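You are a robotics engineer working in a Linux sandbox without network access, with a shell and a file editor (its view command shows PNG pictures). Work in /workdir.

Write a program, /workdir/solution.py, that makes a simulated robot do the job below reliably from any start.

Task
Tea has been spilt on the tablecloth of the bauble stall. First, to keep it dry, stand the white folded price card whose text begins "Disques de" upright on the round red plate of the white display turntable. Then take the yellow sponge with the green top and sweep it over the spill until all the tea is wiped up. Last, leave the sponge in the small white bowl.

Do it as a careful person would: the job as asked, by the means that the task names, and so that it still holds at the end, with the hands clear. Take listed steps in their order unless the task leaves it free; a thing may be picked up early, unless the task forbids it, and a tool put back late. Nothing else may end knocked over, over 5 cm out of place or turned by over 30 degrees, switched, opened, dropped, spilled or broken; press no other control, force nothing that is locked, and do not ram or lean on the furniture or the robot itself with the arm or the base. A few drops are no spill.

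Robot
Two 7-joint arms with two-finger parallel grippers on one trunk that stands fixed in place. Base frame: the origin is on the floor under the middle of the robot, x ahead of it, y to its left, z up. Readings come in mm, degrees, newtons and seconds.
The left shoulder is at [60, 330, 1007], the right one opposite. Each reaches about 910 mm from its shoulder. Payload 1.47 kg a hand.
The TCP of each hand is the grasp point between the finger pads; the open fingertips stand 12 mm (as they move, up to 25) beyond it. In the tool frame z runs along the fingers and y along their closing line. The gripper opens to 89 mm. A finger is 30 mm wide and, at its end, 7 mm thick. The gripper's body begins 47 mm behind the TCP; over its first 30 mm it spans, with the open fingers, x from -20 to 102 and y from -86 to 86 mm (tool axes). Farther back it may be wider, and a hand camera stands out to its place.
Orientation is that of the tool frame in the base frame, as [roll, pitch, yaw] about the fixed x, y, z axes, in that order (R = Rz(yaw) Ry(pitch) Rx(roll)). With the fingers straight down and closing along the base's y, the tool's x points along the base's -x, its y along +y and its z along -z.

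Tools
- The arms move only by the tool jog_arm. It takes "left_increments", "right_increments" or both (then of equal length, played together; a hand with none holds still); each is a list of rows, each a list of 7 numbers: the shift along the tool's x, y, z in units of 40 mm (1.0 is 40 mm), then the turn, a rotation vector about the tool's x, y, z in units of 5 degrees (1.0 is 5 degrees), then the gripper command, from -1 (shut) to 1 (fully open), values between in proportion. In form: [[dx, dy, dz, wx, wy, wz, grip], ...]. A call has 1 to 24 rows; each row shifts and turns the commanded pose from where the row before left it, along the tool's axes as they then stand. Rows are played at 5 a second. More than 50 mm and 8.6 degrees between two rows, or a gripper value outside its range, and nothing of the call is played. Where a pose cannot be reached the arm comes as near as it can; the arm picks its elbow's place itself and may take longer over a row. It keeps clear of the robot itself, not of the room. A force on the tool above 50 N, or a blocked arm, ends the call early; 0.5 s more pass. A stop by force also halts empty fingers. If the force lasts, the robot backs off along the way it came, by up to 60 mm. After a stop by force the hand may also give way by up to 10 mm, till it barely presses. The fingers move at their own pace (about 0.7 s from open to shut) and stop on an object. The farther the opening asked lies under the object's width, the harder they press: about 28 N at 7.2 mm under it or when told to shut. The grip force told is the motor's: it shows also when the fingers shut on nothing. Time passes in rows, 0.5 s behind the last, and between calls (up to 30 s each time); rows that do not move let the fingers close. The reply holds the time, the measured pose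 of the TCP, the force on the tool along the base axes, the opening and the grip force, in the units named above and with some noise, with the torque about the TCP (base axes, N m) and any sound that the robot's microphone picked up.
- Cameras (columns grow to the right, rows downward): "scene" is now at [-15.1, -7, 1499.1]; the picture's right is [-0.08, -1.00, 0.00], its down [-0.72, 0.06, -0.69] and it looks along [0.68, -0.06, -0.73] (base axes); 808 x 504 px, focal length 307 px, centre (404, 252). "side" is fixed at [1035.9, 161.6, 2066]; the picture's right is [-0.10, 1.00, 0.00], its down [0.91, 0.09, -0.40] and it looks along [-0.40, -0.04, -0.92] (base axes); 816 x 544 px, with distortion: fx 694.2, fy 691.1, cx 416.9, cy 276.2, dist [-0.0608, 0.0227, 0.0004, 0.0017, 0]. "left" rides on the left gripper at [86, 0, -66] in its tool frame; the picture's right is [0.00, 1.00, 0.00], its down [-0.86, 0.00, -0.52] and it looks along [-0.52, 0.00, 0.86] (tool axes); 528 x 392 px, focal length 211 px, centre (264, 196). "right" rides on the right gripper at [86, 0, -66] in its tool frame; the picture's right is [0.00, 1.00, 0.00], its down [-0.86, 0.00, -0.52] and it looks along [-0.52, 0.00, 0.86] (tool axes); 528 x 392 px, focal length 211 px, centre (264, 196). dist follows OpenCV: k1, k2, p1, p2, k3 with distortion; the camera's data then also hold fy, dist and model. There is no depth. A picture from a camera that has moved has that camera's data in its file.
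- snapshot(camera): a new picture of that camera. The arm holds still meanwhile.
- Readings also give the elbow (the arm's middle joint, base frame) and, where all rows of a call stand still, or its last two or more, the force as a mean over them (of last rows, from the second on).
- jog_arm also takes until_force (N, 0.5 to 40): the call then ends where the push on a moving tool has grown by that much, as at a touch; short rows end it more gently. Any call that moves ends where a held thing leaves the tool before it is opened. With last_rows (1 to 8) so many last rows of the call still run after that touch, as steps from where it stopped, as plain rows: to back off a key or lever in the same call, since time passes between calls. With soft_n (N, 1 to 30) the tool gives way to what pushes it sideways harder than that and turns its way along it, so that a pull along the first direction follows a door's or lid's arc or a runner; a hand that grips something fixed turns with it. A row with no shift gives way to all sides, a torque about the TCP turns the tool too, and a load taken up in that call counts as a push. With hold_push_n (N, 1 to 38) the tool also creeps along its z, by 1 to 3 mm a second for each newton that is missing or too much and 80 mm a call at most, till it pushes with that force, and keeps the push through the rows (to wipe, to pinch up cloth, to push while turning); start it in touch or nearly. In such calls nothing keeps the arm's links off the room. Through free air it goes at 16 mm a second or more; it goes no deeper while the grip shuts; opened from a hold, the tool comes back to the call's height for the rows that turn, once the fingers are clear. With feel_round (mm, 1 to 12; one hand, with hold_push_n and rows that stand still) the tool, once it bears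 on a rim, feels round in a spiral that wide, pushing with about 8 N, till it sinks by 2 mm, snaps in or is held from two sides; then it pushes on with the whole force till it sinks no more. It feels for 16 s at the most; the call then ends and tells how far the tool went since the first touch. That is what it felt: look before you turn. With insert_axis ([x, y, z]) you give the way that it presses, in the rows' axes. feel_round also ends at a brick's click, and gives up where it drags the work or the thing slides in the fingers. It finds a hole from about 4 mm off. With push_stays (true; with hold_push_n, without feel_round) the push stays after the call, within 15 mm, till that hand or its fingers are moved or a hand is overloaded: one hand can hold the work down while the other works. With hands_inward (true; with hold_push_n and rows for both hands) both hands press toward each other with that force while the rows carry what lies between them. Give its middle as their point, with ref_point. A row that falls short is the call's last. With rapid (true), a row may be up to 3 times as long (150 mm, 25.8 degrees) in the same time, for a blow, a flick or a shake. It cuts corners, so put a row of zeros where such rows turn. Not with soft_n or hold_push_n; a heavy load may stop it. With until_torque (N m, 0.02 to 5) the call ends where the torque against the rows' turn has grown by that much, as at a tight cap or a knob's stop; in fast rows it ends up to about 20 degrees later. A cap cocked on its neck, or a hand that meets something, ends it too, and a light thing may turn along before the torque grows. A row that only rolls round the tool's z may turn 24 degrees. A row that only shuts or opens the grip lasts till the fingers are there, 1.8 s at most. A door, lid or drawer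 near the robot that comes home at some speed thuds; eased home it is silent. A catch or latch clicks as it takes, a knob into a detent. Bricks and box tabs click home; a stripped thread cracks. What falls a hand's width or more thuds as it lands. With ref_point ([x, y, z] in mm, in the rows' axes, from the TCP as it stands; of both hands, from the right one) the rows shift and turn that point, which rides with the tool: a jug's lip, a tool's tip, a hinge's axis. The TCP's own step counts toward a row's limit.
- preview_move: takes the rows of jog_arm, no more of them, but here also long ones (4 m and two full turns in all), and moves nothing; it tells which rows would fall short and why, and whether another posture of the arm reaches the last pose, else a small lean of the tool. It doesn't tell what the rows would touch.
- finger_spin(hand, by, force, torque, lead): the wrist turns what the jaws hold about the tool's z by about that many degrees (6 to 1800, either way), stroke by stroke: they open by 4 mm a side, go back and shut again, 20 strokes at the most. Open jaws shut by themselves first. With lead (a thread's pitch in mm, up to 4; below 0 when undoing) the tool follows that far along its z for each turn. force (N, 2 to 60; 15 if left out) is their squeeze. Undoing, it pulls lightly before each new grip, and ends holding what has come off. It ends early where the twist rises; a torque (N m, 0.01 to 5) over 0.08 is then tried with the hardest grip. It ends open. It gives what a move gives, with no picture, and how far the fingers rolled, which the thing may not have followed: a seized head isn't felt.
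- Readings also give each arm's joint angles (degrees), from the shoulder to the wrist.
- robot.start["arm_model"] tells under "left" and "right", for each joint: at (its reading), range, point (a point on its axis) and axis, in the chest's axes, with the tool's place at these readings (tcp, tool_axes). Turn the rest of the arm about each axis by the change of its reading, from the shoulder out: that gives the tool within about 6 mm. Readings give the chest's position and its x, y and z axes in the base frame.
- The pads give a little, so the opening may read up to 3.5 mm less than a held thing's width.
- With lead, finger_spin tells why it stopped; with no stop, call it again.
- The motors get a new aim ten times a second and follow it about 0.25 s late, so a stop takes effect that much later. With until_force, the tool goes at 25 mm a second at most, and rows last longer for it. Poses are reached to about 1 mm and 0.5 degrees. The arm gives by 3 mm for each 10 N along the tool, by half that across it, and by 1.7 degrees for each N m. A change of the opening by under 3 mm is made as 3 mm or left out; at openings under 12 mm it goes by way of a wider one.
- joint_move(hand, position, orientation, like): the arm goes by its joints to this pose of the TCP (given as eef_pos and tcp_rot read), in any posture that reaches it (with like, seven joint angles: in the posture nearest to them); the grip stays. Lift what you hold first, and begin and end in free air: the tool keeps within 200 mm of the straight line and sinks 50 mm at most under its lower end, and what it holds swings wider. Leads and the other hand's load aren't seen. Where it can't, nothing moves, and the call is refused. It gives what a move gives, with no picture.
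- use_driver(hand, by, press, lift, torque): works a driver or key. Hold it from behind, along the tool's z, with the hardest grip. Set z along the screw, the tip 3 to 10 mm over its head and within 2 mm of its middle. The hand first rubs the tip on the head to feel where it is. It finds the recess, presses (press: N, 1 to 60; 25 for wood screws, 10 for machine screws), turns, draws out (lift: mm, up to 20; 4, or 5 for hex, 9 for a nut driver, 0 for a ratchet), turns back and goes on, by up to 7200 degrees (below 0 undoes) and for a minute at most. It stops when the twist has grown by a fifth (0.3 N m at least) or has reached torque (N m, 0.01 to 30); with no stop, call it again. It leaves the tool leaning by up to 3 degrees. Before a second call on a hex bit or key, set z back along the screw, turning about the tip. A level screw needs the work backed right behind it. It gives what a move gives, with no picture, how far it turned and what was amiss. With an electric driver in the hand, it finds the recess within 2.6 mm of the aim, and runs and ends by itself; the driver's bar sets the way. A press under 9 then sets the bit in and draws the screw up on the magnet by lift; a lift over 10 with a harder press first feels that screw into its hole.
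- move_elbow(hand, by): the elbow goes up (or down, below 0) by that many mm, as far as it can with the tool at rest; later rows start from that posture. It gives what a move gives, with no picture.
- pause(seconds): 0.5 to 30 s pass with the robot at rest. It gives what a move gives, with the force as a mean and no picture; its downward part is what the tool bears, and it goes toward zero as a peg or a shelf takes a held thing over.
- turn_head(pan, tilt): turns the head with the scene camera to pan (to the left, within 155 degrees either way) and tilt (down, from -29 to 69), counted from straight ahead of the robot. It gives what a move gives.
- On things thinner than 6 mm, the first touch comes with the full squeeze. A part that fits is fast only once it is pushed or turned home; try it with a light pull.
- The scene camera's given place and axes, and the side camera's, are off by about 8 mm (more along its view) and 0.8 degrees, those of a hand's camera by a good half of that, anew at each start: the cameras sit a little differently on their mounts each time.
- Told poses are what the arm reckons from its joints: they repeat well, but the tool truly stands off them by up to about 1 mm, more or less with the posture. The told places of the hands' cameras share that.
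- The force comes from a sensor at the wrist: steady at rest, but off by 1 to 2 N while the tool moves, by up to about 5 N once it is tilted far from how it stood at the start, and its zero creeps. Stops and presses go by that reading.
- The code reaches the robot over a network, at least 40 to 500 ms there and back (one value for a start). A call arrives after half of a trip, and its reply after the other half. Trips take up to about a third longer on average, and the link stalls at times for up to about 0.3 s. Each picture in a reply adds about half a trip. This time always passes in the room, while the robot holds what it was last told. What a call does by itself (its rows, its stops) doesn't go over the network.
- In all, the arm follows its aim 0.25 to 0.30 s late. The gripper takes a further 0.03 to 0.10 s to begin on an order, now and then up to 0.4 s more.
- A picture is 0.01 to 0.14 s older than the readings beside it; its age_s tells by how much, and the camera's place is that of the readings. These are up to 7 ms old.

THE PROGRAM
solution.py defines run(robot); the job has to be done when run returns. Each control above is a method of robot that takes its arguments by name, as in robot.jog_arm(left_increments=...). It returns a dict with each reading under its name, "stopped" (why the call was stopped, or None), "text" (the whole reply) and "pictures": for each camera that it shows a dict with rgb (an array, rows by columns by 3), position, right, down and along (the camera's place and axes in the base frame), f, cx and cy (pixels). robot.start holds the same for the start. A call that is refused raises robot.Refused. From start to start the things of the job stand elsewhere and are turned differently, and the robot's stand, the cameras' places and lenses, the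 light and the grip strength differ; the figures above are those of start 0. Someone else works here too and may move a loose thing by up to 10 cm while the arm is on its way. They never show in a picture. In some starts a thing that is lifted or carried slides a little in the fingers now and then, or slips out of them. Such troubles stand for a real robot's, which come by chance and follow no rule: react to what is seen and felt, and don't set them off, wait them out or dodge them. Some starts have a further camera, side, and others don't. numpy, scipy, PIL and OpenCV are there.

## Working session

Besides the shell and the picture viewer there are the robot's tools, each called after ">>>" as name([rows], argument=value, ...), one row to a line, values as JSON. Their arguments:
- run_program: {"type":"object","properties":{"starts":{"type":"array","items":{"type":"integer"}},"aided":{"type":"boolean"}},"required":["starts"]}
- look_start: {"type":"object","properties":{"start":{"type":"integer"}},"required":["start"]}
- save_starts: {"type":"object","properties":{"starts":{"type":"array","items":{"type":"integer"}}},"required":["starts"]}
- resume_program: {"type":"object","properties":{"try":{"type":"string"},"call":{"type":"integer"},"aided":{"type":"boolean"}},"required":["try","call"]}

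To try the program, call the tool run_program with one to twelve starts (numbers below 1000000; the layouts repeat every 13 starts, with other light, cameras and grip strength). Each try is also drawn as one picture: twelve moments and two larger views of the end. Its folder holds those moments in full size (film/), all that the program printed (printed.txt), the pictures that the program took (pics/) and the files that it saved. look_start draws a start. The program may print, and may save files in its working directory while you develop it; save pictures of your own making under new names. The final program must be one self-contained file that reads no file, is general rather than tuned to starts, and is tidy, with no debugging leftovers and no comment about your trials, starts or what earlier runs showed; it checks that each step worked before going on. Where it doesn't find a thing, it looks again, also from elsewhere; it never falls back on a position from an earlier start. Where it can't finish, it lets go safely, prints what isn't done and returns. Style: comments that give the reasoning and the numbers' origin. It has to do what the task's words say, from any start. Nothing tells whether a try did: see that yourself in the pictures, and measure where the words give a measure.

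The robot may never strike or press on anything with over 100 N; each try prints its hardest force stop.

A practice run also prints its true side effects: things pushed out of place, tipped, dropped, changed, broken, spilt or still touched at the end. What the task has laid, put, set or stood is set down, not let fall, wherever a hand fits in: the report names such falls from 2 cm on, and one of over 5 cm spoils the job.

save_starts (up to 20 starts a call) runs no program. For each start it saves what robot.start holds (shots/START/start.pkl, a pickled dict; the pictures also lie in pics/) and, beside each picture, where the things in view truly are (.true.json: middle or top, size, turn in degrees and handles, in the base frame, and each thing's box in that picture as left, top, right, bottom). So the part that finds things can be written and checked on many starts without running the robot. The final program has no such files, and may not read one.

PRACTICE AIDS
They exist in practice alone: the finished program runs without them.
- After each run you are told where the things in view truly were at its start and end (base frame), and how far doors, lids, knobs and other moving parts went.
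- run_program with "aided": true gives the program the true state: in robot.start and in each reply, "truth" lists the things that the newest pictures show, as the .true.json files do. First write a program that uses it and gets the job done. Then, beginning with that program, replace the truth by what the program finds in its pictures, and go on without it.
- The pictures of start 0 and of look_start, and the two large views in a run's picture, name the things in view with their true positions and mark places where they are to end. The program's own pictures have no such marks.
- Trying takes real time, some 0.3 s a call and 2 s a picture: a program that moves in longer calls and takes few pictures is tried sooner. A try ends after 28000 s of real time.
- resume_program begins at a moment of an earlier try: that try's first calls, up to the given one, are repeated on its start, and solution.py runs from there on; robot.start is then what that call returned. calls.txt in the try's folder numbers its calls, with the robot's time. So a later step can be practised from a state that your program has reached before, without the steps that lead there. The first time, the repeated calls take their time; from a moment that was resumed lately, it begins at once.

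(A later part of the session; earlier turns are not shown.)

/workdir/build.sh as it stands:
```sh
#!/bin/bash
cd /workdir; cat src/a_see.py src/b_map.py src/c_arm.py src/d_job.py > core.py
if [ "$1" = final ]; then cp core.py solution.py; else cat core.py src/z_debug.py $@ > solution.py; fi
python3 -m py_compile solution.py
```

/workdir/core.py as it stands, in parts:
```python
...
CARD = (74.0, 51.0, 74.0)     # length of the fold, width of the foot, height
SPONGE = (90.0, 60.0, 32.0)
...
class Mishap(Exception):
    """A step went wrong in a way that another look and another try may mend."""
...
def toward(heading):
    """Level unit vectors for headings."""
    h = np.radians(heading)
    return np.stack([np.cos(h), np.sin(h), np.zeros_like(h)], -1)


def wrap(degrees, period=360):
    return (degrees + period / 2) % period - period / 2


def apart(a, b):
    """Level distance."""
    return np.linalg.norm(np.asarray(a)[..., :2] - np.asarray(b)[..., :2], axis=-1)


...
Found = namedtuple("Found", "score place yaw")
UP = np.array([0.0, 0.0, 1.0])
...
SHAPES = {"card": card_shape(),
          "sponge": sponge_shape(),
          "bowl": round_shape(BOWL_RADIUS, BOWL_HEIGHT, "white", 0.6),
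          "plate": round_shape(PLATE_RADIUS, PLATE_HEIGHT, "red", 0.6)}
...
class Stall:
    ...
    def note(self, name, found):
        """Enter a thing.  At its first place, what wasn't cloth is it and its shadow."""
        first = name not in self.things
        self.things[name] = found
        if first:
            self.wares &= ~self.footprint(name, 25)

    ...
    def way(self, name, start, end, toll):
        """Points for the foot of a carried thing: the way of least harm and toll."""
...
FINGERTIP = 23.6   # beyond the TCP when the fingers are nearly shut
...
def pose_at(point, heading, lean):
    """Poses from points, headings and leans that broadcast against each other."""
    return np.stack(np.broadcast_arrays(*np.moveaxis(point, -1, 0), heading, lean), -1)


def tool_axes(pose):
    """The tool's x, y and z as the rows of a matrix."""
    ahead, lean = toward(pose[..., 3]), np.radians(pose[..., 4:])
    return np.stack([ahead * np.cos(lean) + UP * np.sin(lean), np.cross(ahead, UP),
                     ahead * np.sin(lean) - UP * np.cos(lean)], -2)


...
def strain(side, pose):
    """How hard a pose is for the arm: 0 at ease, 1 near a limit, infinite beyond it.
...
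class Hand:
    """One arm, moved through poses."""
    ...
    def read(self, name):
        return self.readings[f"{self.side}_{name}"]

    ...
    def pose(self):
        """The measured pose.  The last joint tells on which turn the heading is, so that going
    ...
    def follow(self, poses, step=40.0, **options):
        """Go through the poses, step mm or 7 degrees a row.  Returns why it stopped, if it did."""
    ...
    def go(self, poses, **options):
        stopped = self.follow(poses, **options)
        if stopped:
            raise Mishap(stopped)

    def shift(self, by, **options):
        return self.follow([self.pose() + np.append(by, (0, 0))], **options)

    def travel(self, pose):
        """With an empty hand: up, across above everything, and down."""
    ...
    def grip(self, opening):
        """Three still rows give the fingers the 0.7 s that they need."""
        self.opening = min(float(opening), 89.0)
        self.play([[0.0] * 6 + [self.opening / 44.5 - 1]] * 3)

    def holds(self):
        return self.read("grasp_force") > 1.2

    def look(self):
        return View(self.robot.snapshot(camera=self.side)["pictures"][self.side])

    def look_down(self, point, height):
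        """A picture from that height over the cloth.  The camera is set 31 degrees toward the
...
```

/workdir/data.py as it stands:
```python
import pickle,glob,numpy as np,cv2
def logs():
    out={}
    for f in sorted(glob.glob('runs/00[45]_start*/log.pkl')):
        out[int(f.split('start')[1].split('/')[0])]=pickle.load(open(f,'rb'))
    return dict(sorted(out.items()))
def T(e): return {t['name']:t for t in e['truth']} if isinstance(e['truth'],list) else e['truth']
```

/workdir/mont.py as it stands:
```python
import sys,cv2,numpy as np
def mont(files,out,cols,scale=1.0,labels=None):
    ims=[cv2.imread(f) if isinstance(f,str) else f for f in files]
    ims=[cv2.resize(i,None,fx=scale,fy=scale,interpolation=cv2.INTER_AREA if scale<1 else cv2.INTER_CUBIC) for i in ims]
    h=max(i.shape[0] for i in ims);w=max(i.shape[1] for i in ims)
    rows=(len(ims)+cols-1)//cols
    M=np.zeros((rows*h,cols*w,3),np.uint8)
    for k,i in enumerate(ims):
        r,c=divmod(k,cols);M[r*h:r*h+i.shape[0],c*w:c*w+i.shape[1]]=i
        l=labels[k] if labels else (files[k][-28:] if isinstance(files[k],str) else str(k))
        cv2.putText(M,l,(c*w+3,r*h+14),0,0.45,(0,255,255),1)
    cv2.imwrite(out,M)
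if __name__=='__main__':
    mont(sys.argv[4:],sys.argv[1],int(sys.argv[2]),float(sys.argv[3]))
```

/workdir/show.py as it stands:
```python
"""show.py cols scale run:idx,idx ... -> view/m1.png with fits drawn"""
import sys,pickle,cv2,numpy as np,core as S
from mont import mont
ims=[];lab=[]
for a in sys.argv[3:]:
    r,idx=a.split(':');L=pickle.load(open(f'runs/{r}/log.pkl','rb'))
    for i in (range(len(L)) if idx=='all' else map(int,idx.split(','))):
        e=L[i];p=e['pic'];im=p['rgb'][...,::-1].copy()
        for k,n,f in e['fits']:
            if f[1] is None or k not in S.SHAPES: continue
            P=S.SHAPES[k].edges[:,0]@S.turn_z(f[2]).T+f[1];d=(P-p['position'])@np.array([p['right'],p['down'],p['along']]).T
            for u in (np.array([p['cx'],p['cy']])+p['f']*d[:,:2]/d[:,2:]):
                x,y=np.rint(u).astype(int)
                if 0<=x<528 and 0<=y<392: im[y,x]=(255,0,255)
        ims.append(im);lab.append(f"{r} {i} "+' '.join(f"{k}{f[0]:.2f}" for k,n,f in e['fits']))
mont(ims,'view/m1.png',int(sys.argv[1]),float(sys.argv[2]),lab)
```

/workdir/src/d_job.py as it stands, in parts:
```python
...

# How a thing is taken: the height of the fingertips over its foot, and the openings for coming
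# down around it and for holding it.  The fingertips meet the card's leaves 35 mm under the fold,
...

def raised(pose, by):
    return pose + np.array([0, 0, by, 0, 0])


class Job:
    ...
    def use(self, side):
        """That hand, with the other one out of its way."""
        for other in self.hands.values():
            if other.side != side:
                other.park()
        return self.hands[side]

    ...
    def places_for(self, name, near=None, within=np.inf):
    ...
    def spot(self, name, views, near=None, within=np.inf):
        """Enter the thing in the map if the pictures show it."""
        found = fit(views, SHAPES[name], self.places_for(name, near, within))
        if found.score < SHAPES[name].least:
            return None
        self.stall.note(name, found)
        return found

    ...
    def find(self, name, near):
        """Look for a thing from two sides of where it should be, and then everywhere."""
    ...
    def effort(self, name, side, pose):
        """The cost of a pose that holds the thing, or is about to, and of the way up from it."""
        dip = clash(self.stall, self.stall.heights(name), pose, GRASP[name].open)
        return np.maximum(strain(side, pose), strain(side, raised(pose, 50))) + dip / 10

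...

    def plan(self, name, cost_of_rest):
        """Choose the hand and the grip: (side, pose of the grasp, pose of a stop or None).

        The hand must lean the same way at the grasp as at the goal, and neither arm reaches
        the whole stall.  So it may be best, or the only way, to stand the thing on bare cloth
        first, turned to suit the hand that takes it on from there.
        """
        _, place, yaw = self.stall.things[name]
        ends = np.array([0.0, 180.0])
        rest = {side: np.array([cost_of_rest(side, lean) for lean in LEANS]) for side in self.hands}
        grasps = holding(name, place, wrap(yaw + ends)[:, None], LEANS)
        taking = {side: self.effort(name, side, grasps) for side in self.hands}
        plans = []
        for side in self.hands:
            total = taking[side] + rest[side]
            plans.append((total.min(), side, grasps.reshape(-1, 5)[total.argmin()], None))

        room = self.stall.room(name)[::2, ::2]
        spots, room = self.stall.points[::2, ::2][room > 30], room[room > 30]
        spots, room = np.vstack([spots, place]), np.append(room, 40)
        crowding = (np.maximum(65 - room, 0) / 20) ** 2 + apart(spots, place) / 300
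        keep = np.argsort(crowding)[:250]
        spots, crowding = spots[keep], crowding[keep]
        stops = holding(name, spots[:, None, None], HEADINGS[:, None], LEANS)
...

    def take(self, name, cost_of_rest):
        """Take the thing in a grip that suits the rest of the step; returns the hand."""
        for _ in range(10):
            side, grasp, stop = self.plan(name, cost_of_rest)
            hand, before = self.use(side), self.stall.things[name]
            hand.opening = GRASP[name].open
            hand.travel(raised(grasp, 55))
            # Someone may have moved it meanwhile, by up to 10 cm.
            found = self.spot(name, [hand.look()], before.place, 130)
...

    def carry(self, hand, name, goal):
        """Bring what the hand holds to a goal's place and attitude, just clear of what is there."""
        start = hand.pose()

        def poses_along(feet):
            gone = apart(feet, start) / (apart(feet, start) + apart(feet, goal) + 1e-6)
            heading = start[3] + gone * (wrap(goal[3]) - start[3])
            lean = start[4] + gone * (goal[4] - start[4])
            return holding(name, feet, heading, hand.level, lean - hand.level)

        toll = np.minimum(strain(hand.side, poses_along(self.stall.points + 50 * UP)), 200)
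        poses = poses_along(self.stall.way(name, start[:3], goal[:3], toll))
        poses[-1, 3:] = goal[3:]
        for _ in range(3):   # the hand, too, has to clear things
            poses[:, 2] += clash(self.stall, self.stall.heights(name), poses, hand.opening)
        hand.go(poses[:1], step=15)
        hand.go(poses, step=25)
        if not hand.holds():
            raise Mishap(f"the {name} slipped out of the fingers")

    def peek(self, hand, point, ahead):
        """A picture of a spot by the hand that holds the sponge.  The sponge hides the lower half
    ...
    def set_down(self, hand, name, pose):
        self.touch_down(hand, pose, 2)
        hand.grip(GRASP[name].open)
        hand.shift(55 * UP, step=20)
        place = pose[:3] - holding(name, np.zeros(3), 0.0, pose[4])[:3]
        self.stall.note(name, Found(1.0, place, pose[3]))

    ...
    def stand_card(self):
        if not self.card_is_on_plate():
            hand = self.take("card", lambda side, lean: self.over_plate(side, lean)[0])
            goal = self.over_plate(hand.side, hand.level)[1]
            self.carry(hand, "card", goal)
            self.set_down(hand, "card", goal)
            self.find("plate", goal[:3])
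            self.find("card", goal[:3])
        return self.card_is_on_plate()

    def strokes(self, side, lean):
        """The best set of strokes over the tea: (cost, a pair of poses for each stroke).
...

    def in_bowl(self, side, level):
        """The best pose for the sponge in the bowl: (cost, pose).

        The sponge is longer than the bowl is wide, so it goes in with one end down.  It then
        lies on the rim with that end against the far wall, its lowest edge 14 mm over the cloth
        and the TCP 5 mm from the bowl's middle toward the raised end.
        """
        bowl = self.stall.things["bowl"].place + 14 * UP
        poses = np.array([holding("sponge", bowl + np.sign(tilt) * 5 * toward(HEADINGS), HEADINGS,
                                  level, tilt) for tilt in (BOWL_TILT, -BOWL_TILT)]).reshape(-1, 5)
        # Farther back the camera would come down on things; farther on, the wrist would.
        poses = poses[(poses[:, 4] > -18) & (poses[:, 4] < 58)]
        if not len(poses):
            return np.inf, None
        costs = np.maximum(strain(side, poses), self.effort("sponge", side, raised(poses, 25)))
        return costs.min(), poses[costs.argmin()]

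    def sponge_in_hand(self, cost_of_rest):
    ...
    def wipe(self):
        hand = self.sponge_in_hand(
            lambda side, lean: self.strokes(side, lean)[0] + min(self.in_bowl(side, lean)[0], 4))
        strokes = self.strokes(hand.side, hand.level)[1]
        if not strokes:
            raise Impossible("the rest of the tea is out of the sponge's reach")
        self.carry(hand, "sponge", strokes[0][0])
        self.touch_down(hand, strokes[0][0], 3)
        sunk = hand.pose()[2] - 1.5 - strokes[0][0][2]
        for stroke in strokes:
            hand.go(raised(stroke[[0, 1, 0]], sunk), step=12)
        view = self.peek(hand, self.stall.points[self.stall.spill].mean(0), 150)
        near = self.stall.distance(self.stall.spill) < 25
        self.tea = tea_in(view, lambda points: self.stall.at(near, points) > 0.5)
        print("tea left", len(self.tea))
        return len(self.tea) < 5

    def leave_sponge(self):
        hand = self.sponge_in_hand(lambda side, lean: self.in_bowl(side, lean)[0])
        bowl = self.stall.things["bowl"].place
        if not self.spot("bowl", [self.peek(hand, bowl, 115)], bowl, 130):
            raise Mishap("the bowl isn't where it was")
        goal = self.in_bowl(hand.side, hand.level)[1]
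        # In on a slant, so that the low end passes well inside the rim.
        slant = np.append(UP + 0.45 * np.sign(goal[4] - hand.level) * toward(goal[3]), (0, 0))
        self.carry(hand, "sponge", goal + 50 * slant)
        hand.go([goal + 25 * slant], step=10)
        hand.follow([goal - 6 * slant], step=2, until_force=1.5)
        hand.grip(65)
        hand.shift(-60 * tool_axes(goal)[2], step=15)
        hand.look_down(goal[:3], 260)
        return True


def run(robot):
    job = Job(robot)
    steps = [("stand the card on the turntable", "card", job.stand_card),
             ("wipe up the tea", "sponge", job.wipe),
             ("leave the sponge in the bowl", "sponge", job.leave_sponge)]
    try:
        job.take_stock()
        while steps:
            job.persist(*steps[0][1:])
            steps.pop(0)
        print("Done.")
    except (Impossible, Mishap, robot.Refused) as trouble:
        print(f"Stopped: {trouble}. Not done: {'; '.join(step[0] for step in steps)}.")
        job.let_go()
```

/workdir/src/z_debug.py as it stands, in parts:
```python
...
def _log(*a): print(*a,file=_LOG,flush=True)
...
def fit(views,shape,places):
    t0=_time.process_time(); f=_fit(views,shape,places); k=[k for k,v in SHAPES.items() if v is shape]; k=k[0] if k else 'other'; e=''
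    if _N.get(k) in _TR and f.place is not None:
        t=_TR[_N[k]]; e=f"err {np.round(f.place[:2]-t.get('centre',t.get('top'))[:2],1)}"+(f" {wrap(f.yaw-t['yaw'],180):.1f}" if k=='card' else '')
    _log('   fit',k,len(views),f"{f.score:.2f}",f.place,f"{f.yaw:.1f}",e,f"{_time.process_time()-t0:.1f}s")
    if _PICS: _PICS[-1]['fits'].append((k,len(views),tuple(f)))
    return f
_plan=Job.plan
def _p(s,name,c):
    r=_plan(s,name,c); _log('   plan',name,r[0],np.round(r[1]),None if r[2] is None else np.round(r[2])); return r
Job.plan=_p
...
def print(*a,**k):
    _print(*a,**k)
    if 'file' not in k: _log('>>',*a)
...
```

```bash
cd /workdir && export OMP_NUM_THREADS=1 OPENBLAS_NUM_THREADS=1; cat runs/010_start4/moves.txt | sed -E 's/c\[[^]]*\]y[-0-9.]*t[0-9]* //; s/ p\[.*//; s/q \[[^]]*\]//' | cut -c1-220; python3 show.py 3 0.8 010_start4:0,1,2,3,4,5
```

```text
1 t135.6 r 10 {'until_force': 1.5} [614.8,202.9,815.1] [180.0,-41.7,39.9] [0.2,0.0,0.1] 47.6 6.4   s[624,210,799] b[614,200,774]
2 t138.1 r 8 {'until_force': 5} [615.6,203.4,805.8] [180.0,-42.2,39.9] [0.2,-0.6,4.4] 47.9 7.3   s[624,210,793] b[614,200,774]
3 snap right pic 0 s[624,210,793] b[614,200,774]
4 t141.7 r 3  [616.1,203.6,807.8] [-179.9,-42.5,39.9] [0.1,-0.1,-0.6] 71.0 0.1   
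5 snap right pic 1 s[621,208,800] b[612,200,775]
6 t143.8 r 3  [614.8,202.9,808.5] [179.6,-41.8,40.2] [0.1,-0.3,-0.8] 77.7 0.0   
7 snap right pic 2 s[617,205,804] b[609,198,778]
8 t146.1 r 3  [614.8,202.5,810.0] [179.6,-41.9,40.2] [-0.3,-0.6,2.1] 90.3 0.0   
9 snap right pic 3 s[615,204,801] b[603,193,774]
10 t148.4 r 4  [588.9,180.9,846.3] [-179.7,-42.1,39.8] [0.2,-0.2,-0.6] 89.6 0.1   
11 snap right pic 4 s[592,184,836] b[580,174,809]
12 t150.5 r 2  [589.1,181.4,915.2] [179.8,-41.8,40.1] [0.2,0.1,-0.3] 89.6 0.1   
13 t152.2 r 4  [545.1,82.1,899.2] [-179.6,-31.3,39.9] [0.5,-0.1,-0.6] 89.6 0.1   
14 snap right pic 5 s[547,84,887] b[531,70,864]
15 t153.9 r 1  [545.3,81.2,914.1] [179.7,-31.1,40.2] [0.1,-0.1,-0.9] 89.6 0.1   
16 t155.8 r 4  [552.0,195.0,899.3] [179.9,-30.6,47.0] [0.0,-0.2,-0.5] 89.6 0.0   
17 snap right pic 6 s[553,197,888] b[540,182,865]
>> {'name': 'sponge', 'centre': [553.0, 197.0, 888.0], 'corners': [[604.0, 209.0, 906.0], [560.0, 249.0, 906.0], [502.0, 185.0, 870.0], [547.0, 145.0, 869.0]], 'top_z': 929.0} {'name': 'weighing bowl', 'centre': [540.0, 
```

View /workdir/view/m1.png

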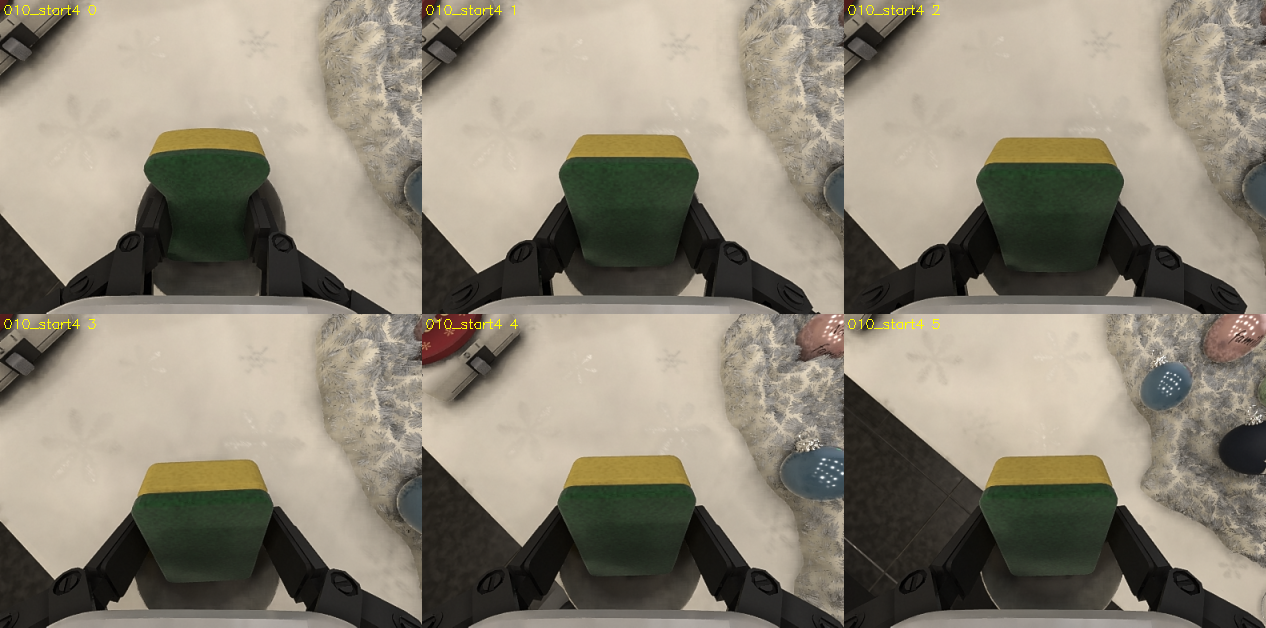

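```bash
cd /workdir && cat > x1.py <<'E'

def _exp(robot):
    h=Hand(robot,'right'); h.opening=46
    def say(): _log(h.readings['text'][:330].replace('\n',' | '))
    p=h.pose()
    slant = np.append(UP + 0.45 * toward(p[3]), (0, 0))
    h.follow([p-27*slant],step=3,until_force=1.5)
    h.follow([h.pose()-np.array([0,0,14,0,0])],step=2,until_force=5); say()
    h.readings=robot.pause(seconds=1); say()
    h.grip(60); h.look(); say()
    h.grip(66); h.look()
    h.shift(8*UP,step=4); h.look(); say()
    h.grip(72); h.look()
    h.shift(8*UP,step=4); h.look()
    h.grip(80); h.look()
    h.shift(-50*tool_axes(p)[2],step=15); h.look()
    print(_TR['sponge']['centre'],_TR['weighing bowl']['centre'])
_run=_exp
E
./build.sh x1.py
```

```text
(no output)
```

>>> resume_program(try="009_start4", call=57, aided=true)

```text
start 4: the program ran to its end; ended at 158 s after 17 calls; force stops 0; side effects: bead bowl was pushed out of place; bead bowl is still touched; sponge is still touched; picture: runs/011_start4/film.png
truly, at the start (base frame, mm): christmas disc price card middle [522.0, -217.0, 787.0], turned 3.0 degrees; turntable top [612.0, 540.0, 796.0], turned 4.0 degrees; sponge middle [585.0, 44.0, 766.0]; weighing bowl middle [614.0, 200.0, 774.0], turned 169.0 degrees; bauble middle [741.0, -47.0, 814.0], turned -27.0 degrees; bauble cap middle [757.0, -15.0, 823.0], turned -27.0 degrees; acrylic disc middle [644.0, -287.0, 751.0], turned -52.0 degrees; acrylic disc middle [567.0, -353.0, 751.0], turned -60.0 degrees; bauble middle [753.0, -223.0, 790.0], turned -33.0 degrees; bauble middle [770.0, -153.0, 787.0], turned -32.0 degrees; bauble cap middle [773.0, -193.0, 797.0], turned -33.0 degrees; bauble cap middle [788.0, -123.0, 794.0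], turned -32.0 degrees; wooden peg middle [463.0, -413.0, 746.0], turned -90.0 degrees; bauble middle [749.0, 70.0, 786.0], turned -25.0 degrees; turntable switch middle [611.0, 458.0, 767.0], slid to 0.0 (shut 0.0, open 14.0); bauble cap middle [776.0, -273.0, 795.0], turned -36.0 degrees
truly, at the end (base frame, mm): christmas disc price card middle [610.0, 535.0, 833.0], turned 21.0 degrees; turntable top [612.0, 540.0, 796.0], turned 5.0 degrees; sponge middle [592.0, 182.0, 849.0]; weighing bowl middle [584.0, 175.0, 825.0], turned 170.0 degrees; bauble cap middle [764.0, 101.0, 795.0], turned -25.0 degrees; bauble middle [749.0, 70.0, 786.0], turned -25.0 degrees; bauble cap middle [757.0, -15.0, 823.0], turned -27.0 degrees; bauble middle [741.0, -47.0, 814.0], turned -27.0 degrees; turntable switch middle [611.0, 458.0, 767.0], slid to 0.0 (shut 0.0, open 14.0); bauble middle [857.0, 43.0, 788.0], turned -51.0 degrees; turntable plate middle [612.0, 540.0, 792.0], turned to 0.5 degrees (shut 0.0, open 360.0); bauble middle [903.0, 139.0, 789.0], turned -37.0 degrees; bauble cap middle [911.0, 124.0, 821.0], turned -37.0 degrees; display turntable middle [612.0, 540.0, 768.0], turned 4.0 degrees; bauble cap middle [885.0, 34.0, 809.0], turned -51.0 degrees; bauble cap middle [860.0, -15.0, 810.0], turned -32.0 degrees
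truly, parts that move: turntable switch slides from 0 (shut) to 14 (open) mm: 0 at the start, 0 to 0 on the way, 0 at the end; turntable plate turns from 0 (shut) to 360 (open) degrees: 0.5 at the start, 0.5 to 0.5 on the way, 0.5 at the end
[592.0, 182.0, 849.0] [584.0, 175.0, 825.0]
```

```bash
cd /workdir && export OMP_NUM_THREADS=1 OPENBLAS_NUM_THREADS=1; cat runs/011_start4/moves.txt | sed -E 's/c\[[^]]*\]y[-0-9.]*t[0-9]* //; s/ p\[.*//' | cut -c1-330
```

```text
1 t135.6 r 10 {'until_force': 1.5} [614.8,202.4,815.2] [180.0,-41.7,39.9] [0.2,0.0,0.0] 47.6 6.4 q [52,51,-8,86,18,1,-8]  s[623,210,799] b[614,200,774]
2 t138.1 r 8 {'until_force': 5} [615.6,203.2,805.9] [-179.9,-42.1,39.9] [0.1,-0.5,4.2] 47.9 7.3 q [52,53,-8,85,18,0,-8]  s[624,210,793] b[614,200,774]
t: 138.1 | left_eef_pos: [409.5, 529.5, 1030.2] | left_tcp_rot: [179.9, 0.0, 20.1] | left_force: [0.6, -0.4, -0.2] | left_wrist_torque: [0.06, 0.09, 0.01] | left_opening: 62.3 | left_grasp_force: 0.0 | left_joint angles: [-55.7, -16.1, 22.9, 121.8, 6.6, 73.2, -15.5] | left_elbow: [57.0, 290.0, 1302.0] | right_eef_pos: [615.6, 20
3 pause {'seconds': 1}
t: 139.9 | left_eef_pos: [409.5, 529.5, 1030.2] | left_tcp_rot: [179.9, 0.0, 20.1] | left_force: [0.5, -0.4, -0.4] | left_mean force: [0.47, -0.46, -0.43] | left_wrist_torque: [0.07, 0.06, 0.02] | left_opening: 62.3 | left_grasp_force: 0.0 | left_joint angles: [-55.7, -16.1, 22.9, 121.8, 6.6, 73.2, -15.5] | left_elbow: [57.0, 29
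4 t142.1 r 3  [616.1,203.3,806.5] [-179.9,-42.5,39.8] [0.6,-0.7,2.5] 61.2 2.1 q [52,53,-8,85,18,0,-8]  s[623,209,795] b[614,201,774]
5 snap right pic 0 s[623,209,795] b[614,201,774]
t: 142.1 | left_eef_pos: [409.6, 529.5, 1030.2] | left_tcp_rot: [179.9, 0.0, 20.1] | left_force: [0.4, -0.4, -0.4] | left_mean force: [0.47, -0.45, -0.42] | left_wrist_torque: [0.06, 0.05, 0.02] | left_opening: 62.3 | left_grasp_force: 0.0 | left_joint angles: [-55.7, -16.1, 22.9, 121.8, 6.6, 73.2, -15.5] | left_elbow: [57.0, 29
6 t144.4 r 3  [616.1,203.1,806.1] [-179.5,-42.0,39.6] [0.2,-0.1,1.4] 65.5 0.1 q [52,53,-7,85,18,0,-8]  
7 snap right pic 1 s[622,208,795] b[614,201,774]
8 t147.3 r 3  [614.8,202.4,809.8] [179.3,-41.8,40.3] [0.1,-0.1,-0.7] 65.1 0.0 q [53,52,-9,86,18,0,-7]  
9 snap right pic 2 s[621,208,799] b[613,200,778]
t: 147.3 | left_eef_pos: [409.6, 529.5, 1030.1] | left_tcp_rot: [179.9, 0.0, 20.1] | left_force: [0.6, -0.4, -0.4] | left_wrist_torque: [0.07, 0.08, 0.01] | left_opening: 62.3 | left_grasp_force: 0.1 | left_joint angles: [-55.7, -16.1, 22.9, 121.8, 6.6, 73.2, -15.5] | left_elbow: [57.0, 290.0, 1302.0] | right_eef_pos: [614.8, 20
10 t149.7 r 3  [615.0,202.5,809.5] [179.3,-41.8,40.3] [0.1,-0.2,-0.6] 71.0 0.0 q [53,52,-9,85,18,0,-7]  
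11 snap right pic 3 s[620,207,800] b[612,199,779]
12 t152.6 r 3  [614.8,202.8,816.2] [179.9,-42.0,39.9] [0.2,-0.3,-0.7] 71.0 0.0 q [53,51,-9,86,18,1,-8]  
13 snap right pic 4 s[620,207,807] b[611,200,786]
14 t154.9 r 3  [614.7,202.2,817.3] [180.0,-41.8,39.9] [0.0,-0.2,-0.8] 79.4 0.1 q [52,51,-9,86,18,1,-8]  
15 snap right pic 5 s[617,203,812] b[610,197,788]
16 t157.2 r 4  [589.5,180.5,854.2] [180.0,-41.8,39.9] [-0.2,-0.2,-0.7] 79.4 0.0 q [54,41,-10,97,18,0,-8]  
17 snap right pic 6 s[592,182,849] b[584,175,825]
>> [592.0, 182.0, 849.0] [584.0, 175.0, 825.0]
```

```bash
cd /workdir && python3 - <<'E'
import re
p='src/d_job.py'; s=open(p).read()
a=s.index("# How a thing is taken"); b=s.index("def raised(")
s=s[:a]+'''# How a thing is taken: its size, the height of the fingertips over its foot, how far ahead of its
# middle they are, and the openings for coming down around it and for holding it.
# The fingertips meet the card's leaves 35 mm under the fold, where they are 24 mm apart; 8 mm less
# presses with some 6 N, half of what would crease it.  The sponge is held across its width,
# squashed by 14 mm, and near one end: the fingers have no room to open inside the bowl, and this
# keeps them above its rim when the other end is in.
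Grasp = namedtuple("Grasp", "size tips ahead open shut")
GRASP = {"card": Grasp(CARD, 39.0, 0.0, 62.0, 16.0), "sponge": Grasp(SPONGE, 10.0, 25.0, 89.0, 46.0)}
LEANS = np.arange(0.0, 46.0, 5.0)
HEADINGS = np.arange(-180.0, 180.0, 10.0)
BOWL_TILT = 42.0


def holding(name, foot, heading, level, tilt=0.0):
    """The hand's pose when the thing's middle is over that point and its lowest edge is as high.

    The thing is level at the hand's lean `level`, and is now tilted by `tilt` beyond that.  The
    fingers are 30 mm wide, so a leaning one reaches lower with its corner, and farther ahead.
    """
    grasp, lean, tipped = GRASP[name], np.radians(level), np.radians(tilt)
    rise = grasp.tips + FINGERTIP * np.cos(lean) + 15 * np.sin(lean)
    ahead = grasp.ahead * (1 - level / 90)
    up = rise * np.cos(tipped) + ahead * np.sin(tipped) + grasp.size[0] / 2 * abs(np.sin(tipped))
    ahead = ahead * np.cos(tipped) - (rise - grasp.size[2] / 2) * np.sin(tipped)
    offset = np.multiply.outer(up, UP) + np.asarray(ahead)[..., None] * toward(heading)
    return pose_at(foot + offset, heading, level + tilt)


def foot_of(name, pose, level):
    """The reverse of holding."""
    return pose[:3] - holding(name, np.zeros(3), pose[3], level, pose[4] - level)[:3]


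'''+s[b:]

s=s.replace('''    def plan(self, name, cost_of_rest):''','''    def plan(self, name, cost_of_rest, holder):''')
s=s.replace('''        taking = {side: self.effort(name, side, grasps) for side in self.hands}
''','''        taking = {side: self.effort(name, side, grasps) for side in self.hands}
        if holder:   # then the first grip is the one that it has
            for side, costs in taking.items():
                costs[:] = np.where((LEANS == holder.level) & (side == holder.side), 0, np.inf)
''')
a=s.index("    def take(self, name, cost_of_rest):"); b=s.index("    def carry(")
s=s[:a]+'''    def grasp(self, name, side, pose):
        """Close that hand on the thing and return it, or None if the plan has to be made anew."""
        hand, before = self.use(side), self.stall.things[name]
        hand.opening = GRASP[name].open
        hand.travel(raised(pose, 55))
        # Someone may have moved it meanwhile, by up to 10 cm.
        found = self.spot(name, [hand.look()], before.place, 130)
        if not found:
            self.find(name, before.place)
            return None
        turned = wrap(found.yaw - pose[3], 180)
        if apart(found.place, before.place) > 12 or abs(turned) > 10:
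            return None
        hand.level = pose[4]
        pose = holding(name, found.place, pose[3] + turned, hand.level)
        hand.go([raised(pose, 45)])
        hand.go([pose], step=6, until_force=4)
        if name == "card":
            hand.grip(30)   # the last stretch is then slow enough not to strike it
        hand.grip(GRASP[name].shut)
        if not hand.holds():
            hand.grip(GRASP[name].shut)
        if not hand.holds():
            raise Mishap(f"the fingers closed beside the {name}")
        return hand

    def take(self, name, cost_of_rest):
        """Get the thing into a grip that suits the rest of the step; returns the hand."""
        for _ in range(10):
            holder = next((hand for hand in self.hands.values() if hand.holds()), None)
            side, pose, stop = self.plan(name, cost_of_rest, holder)
            hand = holder or self.grasp(name, side, pose)
            if hand and stop is None:
                return hand
            if hand:
                self.carry(hand, name, stop)
                self.set_down(hand, name, stop)
        raise Mishap(f"the {name} could not be taken")

'''+s[b:]
s=s.replace('''        start = hand.pose()

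        def poses_along(feet):
            gone = apart(feet, start) / (apart(feet, start) + apart(feet, goal) + 1e-6)
''','''        start = hand.pose()
        here, there = (foot_of(name, pose, hand.level) for pose in (start, goal))

        def poses_along(feet):
            gone = apart(feet, here) / (apart(feet, here) + apart(feet, there) + 1e-6)
''')
s=s.replace("self.stall.way(name, start[:3], goal[:3], toll)","self.stall.way(name, here, there, toll)")
s=s.replace('''        place = pose[:3] - holding(name, np.zeros(3), 0.0, pose[4])[:3]
        self.stall.note(name, Found(1.0, place, pose[3]))''','''        self.stall.note(name, Found(1.0, foot_of(name, pose, hand.level), pose[3]))''')
a=s.index("    def in_bowl("); b=s.index("        strokes = self.strokes(hand.side, hand.level)[1]")
s=s[:a]+'''    def in_bowl(self, side, level):
        """The best pose for the sponge in the bowl: (cost, pose).

        The sponge is longer than the bowl is wide, so it goes in with its free end down.  It then
        lies on the rim with that end against the far wall, its lowest edge 8 mm over the cloth
        and its middle 12 mm from the bowl's toward the raised end.
        """
        feet = self.stall.things["bowl"].place + 8 * UP + 12 * toward(HEADINGS)
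        poses = holding("sponge", feet, HEADINGS, level, BOWL_TILT)
        costs = np.maximum(strain(side, poses), self.effort("sponge", side, raised(poses, 10)))
        # Leaning farther, the gripper's body would come down on the rim.
        return costs.min() if level + BOWL_TILT < 70 else np.inf, poses[costs.argmin()]

    def wipe(self):
        hand = self.take("sponge", lambda side, lean: (self.strokes(side, lean)[0]
                                                       + min(self.in_bowl(side, lean)[0], 4)))
'''+s[b:]
a=s.index("    def leave_sponge("); b=s.index("def run(")
s=s[:a]+'''    def leave_sponge(self):
        self.stall.spill[:] = False
        hand = self.take("sponge", lambda side, lean: self.in_bowl(side, lean)[0])
        bowl = self.stall.things["bowl"].place
        if not self.spot("bowl", [self.peek(hand, bowl, 125)], bowl, 130):
            raise Mishap("the bowl isn't where it was")
        goal = self.in_bowl(hand.side, hand.level)[1]
        # In on a slant, so that the low end passes well inside the rim.
        slant = np.append(UP + 0.4 * toward(goal[3]), (0, 0))
        self.carry(hand, "sponge", goal + 55 * slant)
        hand.go([goal + 25 * slant], step=10)
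        hand.follow([goal - 8 * slant], step=2, until_force=3)
        hand.grip(70)
        hand.grip(89)
        hand.shift(-50 * tool_axes(goal)[2], step=15)
        for y in (-70, 70):
            hand.look_down(bowl + (0, y, 0), 270)
        return True


'''+s[b:]
s=s.replace('''            self.carry(hand, "card", goal)
''','''            self.carry(hand, "card", goal)
            fit([hand.look()], SHAPES["plate"], self.places_for("plate", goal, 130))
''')
open(p,'w').write(s)
p='src/z_debug.py'; s=open(p).read()
s=s.replace("def _p(s,name,c):\n    r=_plan(s,name,c)","def _p(s,name,c,h):\n    r=_plan(s,name,c,h)")
open(p,'w').write(s)
E
./build.sh; cat t6.py
```

```text
from data import *
import core as S,time
from mont import mont
L=logs();ims=[];lab=[]
class R: start={}
for s,l in L.items():
    V=[S.View(e['pic']) for e in l[:4]]; j=S.Job(R); j.survey=lambda a:V; t0=time.time()
    try: j.take_stock()
    except Exception as e: print(s,e); continue
    t1=time.time(); st=j.stall
    p=j.plan('card',lambda sd,ln:j.over_plate(sd,ln)[0]); t2=time.time()
    q=j.plan('sponge',lambda sd,ln:j.strokes(sd,ln)[0]+min(j.in_bowl(sd,ln)[0],4)); t3=time.time()
    f=lambda p:f"{p[0]} {p[1].round().astype(int)} {None if p[2] is None else p[2].round().astype(int)}"
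    print(s,len(j.tea),f(p),'|',f(q),f"{t1-t0:.0f} {t2-t1:.0f} {t3-t2:.0f}s")
    H=st.heights(None); im=np.dstack([255-2*H]*3).clip(0,255).astype(np.uint8); im[st.inland<0]=(90,40,40); im[st.spill]=(60,180,220)
    im=cv2.resize(im[::-1,::-1],None,fx=2,fy=2,interpolation=cv2.INTER_NEAREST)
    px=lambda P:(int((750-P[1])/2.5)+1,int((900-P[0])/2.5)+1)
    a=p[1][:3] if p[2] is None else p[2][:3]
    for P in st.way('card',a,st.things['plate'].place): cv2.circle(im,px(P),1,(0,0,255) if P[2]>770 else (0,160,0),-1)
    cv2.circle(im,px(a),18,(255,0,0),1)
    for k in j.strokes(q[0],q[1][4])[1]: cv2.line(im,px(k[0]),px(k[1]),(255,0,255),1)
    ims.append(im);lab.append(str(s))
mont(ims,'view/m1.png',3,1,lab)
```

>>> run_program(starts=[4,0,2], aided=true)

```text
start 4: the program ran to its end; ended at 158 s after 70 calls; force stops 0; side effects: none; picture: runs/012_start4/film.png
truly, at the start (base frame, mm): christmas disc price card middle [522.0, -217.0, 787.0], turned 3.0 degrees; turntable top [612.0, 540.0, 796.0], turned 4.0 degrees; sponge middle [585.0, 44.0, 766.0]; weighing bowl middle [614.0, 200.0, 774.0], turned 169.0 degrees; bauble middle [741.0, -47.0, 814.0], turned -27.0 degrees; bauble cap middle [757.0, -15.0, 823.0], turned -27.0 degrees; acrylic disc middle [644.0, -287.0, 751.0], turned -52.0 degrees; acrylic disc middle [567.0, -353.0, 751.0], turned -60.0 degrees; bauble middle [753.0, -223.0, 790.0], turned -33.0 degrees; bauble middle [770.0, -153.0, 787.0], turned -32.0 degrees; bauble cap middle [773.0, -193.0, 797.0], turned -33.0 degrees; bauble cap middle [788.0, -123.0, 794.0], turned -32.0 degrees; wooden peg middle [463.0, -413.0, 746.0], turned -90.0 degrees; bauble middle [749.0, 70.0, 786.0], turned -25.0 degrees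; turntable switch middle [611.0, 458.0, 767.0], slid to 0.0 (shut 0.0, open 14.0); bauble cap middle [776.0, -273.0, 795.0], turned -36.0 degrees
truly, at the end (base frame, mm): christmas disc price card middle [609.0, 538.0, 833.0], turned 20.0 degrees; turntable top [612.0, 540.0, 796.0], turned 4.0 degrees; sponge middle [623.0, 209.0, 800.0]; weighing bowl middle [613.0, 200.0, 774.0], turned 169.0 degrees; bauble cap middle [764.0, 101.0, 795.0], turned -25.0 degrees; bauble middle [749.0, 70.0, 786.0], turned -25.0 degrees; turntable switch middle [611.0, 458.0, 767.0], slid to 0.0 (shut 0.0, open 14.0); bauble cap middle [757.0, -15.0, 823.0], turned -27.0 degrees; turntable plate middle [612.0, 540.0, 792.0], turned to -0.1 degrees (shut 0.0, open 360.0); bauble middle [741.0, -47.0, 814.0], turned -27.0 degrees; display turntable middle [612.0, 540.0, 768.0], turned 4.0 degrees; bauble middle [857.0, 43.0, 788.0], turned -51.0 degrees; bauble middle [903.0, 139.0, 789.0], turned -37.0 degrees; bauble cap middle [911.0, 124.0, 821.0], turned -37.0 degrees; bauble cap middle [885.0, 34.0, 809.0], turned -51.0 degrees; bauble cap middle [860.0, -15.0, 810.0], turned -32.0 degrees
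truly, parts that move: turntable switch slides from 0 (shut) to 14 (open) mm: 0 at the start, 0 to 0 on the way, 0 at the end; turntable plate turns from 0 (shut) to 360 (open) degrees: 0 at the start, -0.1 to 0 on the way, -0.1 at the end; cash box key turns from 0 (shut) to 90 (open) degrees: 0 at the start, 0 to 0 on the way, 0 at the end; cash box lid turns from 0 (shut) to 105 (open) degrees: -0 at the start, -0 to -0 on the way, -0 at the end
tea left 0
Done.

start 0: the program ran to its end; ended at 178 s after 77 calls; force stops 0; side effects: none; picture: runs/012_start0/film.png
truly, at the start (base frame, mm): christmas disc price card middle [600.0, -243.0, 787.0], turned -159.0 degrees; turntable top [621.0, 458.0, 796.0], turned -103.0 degrees; sponge middle [730.0, 152.0, 766.0]; weighing bowl middle [565.0, 11.0, 774.0], turned -149.0 degrees; turntable switch middle [543.0, 483.0, 767.0], slid to 0.0 (shut 0.0, open 14.0); turntable plate middle [621.0, 458.0, 792.0], turned to 0.0 degrees (shut 0.0, open 360.0); display turntable middle [621.0, 458.0, 768.0], turned -103.0 degrees
truly, at the end (base frame, mm): christmas disc price card middle [615.0, 456.0, 833.0], turned -171.0 degrees; turntable top [621.0, 458.0, 796.0], turned -103.0 degrees; sponge middle [578.0, 7.0, 800.0]; weighing bowl middle [566.0, 14.0, 774.0], turned -147.0 degrees; wooden peg middle [463.0, -463.0, 746.0], turned -90.0 degrees; eighteen euro price card middle [535.0, -598.0, 753.0], turned -86.0 degrees; bauble cap middle [764.0, 51.0, 795.0], turned -25.0 degrees; bauble middle [749.0, 20.0, 786.0], turned -25.0 degrees; bauble cap middle [643.0, -630.0, 830.0], turned -56.0 degrees; bauble middle [629.0, -622.0, 797.0], turned -56.0 degrees; acrylic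 disc middle [600.0, -506.0, 751.0], turned -70.0 degrees; acrylic disc middle [567.0, -403.0, 751.0], turned -60.0 degrees; bauble cap middle [757.0, -65.0, 823.0], turned -27.0 degrees; bauble middle [741.0, -97.0, 814.0], turned -27.0 degrees; speckled card stand middle [639.0, -610.0, 761.0], turned -89.0 degrees; turntable plate middle [621.0, 458.0, 792.0], turned to 0.2 degrees (shut 0.0, open 360.0)
truly, parts that move: turntable switch slides from 0 (shut) to 14 (open) mm: 0 at the start, 0 to 0 on the way, 0 at the end; turntable plate turns from 0 (shut) to 360 (open) degrees: 0 at the start, 0 to 0.3 on the way, 0.2 at the end; cash box key turns from 0 (shut) to 90 (open) degrees: 0 at the start, 0 to 0 on the way, 0 at the end
tea left 0
Done.

start 2: the program ran to its end; ended at 286 s after 140 calls; force stops 0; side effects: none; picture: runs/012_start2/film.png
truly, at the start (base frame, mm): christmas disc price card middle [461.0, -222.0, 787.0], turned -93.0 degrees; turntable top [514.0, 434.0, 796.0], turned -45.0 degrees; sponge middle [468.0, 103.0, 766.0]; weighing bowl middle [608.0, 152.0, 774.0], turned -112.0 degrees; bauble middle [691.0, -96.0, 814.0], turned -27.0 degrees; turntable switch middle [452.0, 381.0, 767.0], slid to 0.0 (shut 0.0, open 14.0); turntable plate middle [514.0, 434.0, 792.0], turned to 0.0 degrees (shut 0.0, open 360.0); bauble cap middle [707.0, -65.0, 823.0], turned -27.0 degrees; display turntable middle [514.0, 434.0, 768.0], turned -45.0 degrees; bauble middle [720.0, -203.0, 787.0], turned -32.0 degrees; bauble cap middle [723.0, -243.0, 797.0], turned -33.0 degrees; bauble cap middle [738.0, -173.0, 794.0], turned -32.0 degrees; bauble middle [703.0, -273.0, 790.0], turned -33.0 degrees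; acrylic disc middle [594.0, -337.0, 751.0], turned -52.0 degrees; bauble middle [699.0, 20.0, 786.0], turned -25.0 degrees; bauble middle [768.0, -246.0, 787.0], turned -87.0 degrees
truly, at the end (base frame, mm): christmas disc price card middle [519.0, 433.0, 833.0], turned 8.0 degrees; turntable top [514.0, 434.0, 796.0], turned -44.0 degrees; sponge middle [617.0, 158.0, 800.0]; weighing bowl middle [607.0, 150.0, 774.0], turned -113.0 degrees; bauble cap middle [714.0, 51.0, 795.0], turned -25.0 degrees; bauble middle [699.0, 20.0, 786.0], turned -25.0 degrees; turntable plate middle [514.0, 434.0, 792.0], turned to 0.3 degrees (shut 0.0, open 360.0); turntable switch middle [452.0, 381.0, 767.0], slid to 0.0 (shut 0.0, open 14.0); bauble cap middle [707.0, -65.0, 823.0], turned -27.0 degrees; display turntable middle [514.0, 434.0, 768.0], turned -45.0 degrees; bauble middle [691.0, -96.0, 814.0], turned -27.0 degrees; bauble middle [807.0, -7.0, 788.0], turned -51.0 degrees; bauble cap middle [861.0, 74.0, 821.0], turned -37.0 degrees; bauble middle [853.0, 89.0, 789.0], turned -37.0 degrees; bauble cap middle [835.0, -16.0, 809.0], turned -51.0 degrees; bauble cap middle [810.0, -65.0, 810.0], turned -32.0 degrees
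truly, parts that move: turntable switch slides from 0 (shut) to 14 (open) mm: 0 at the start, 0 to 0 on the way, 0 at the end; turntable plate turns from 0 (shut) to 360 (open) degrees: 0 at the start, 0 to 0.4 on the way, 0.3 at the end
Looking again: the right arm fell short
Looking again: stopped in row 8 (right hand): the force on the tool changed by as much as was asked; the comma
Looking again: stopped in row 8 (right hand): the force on the tool changed by as much as was asked; the comma
Looking again: the right arm fell short
Looking again: the right arm fell short
tea left 0
Done.
```

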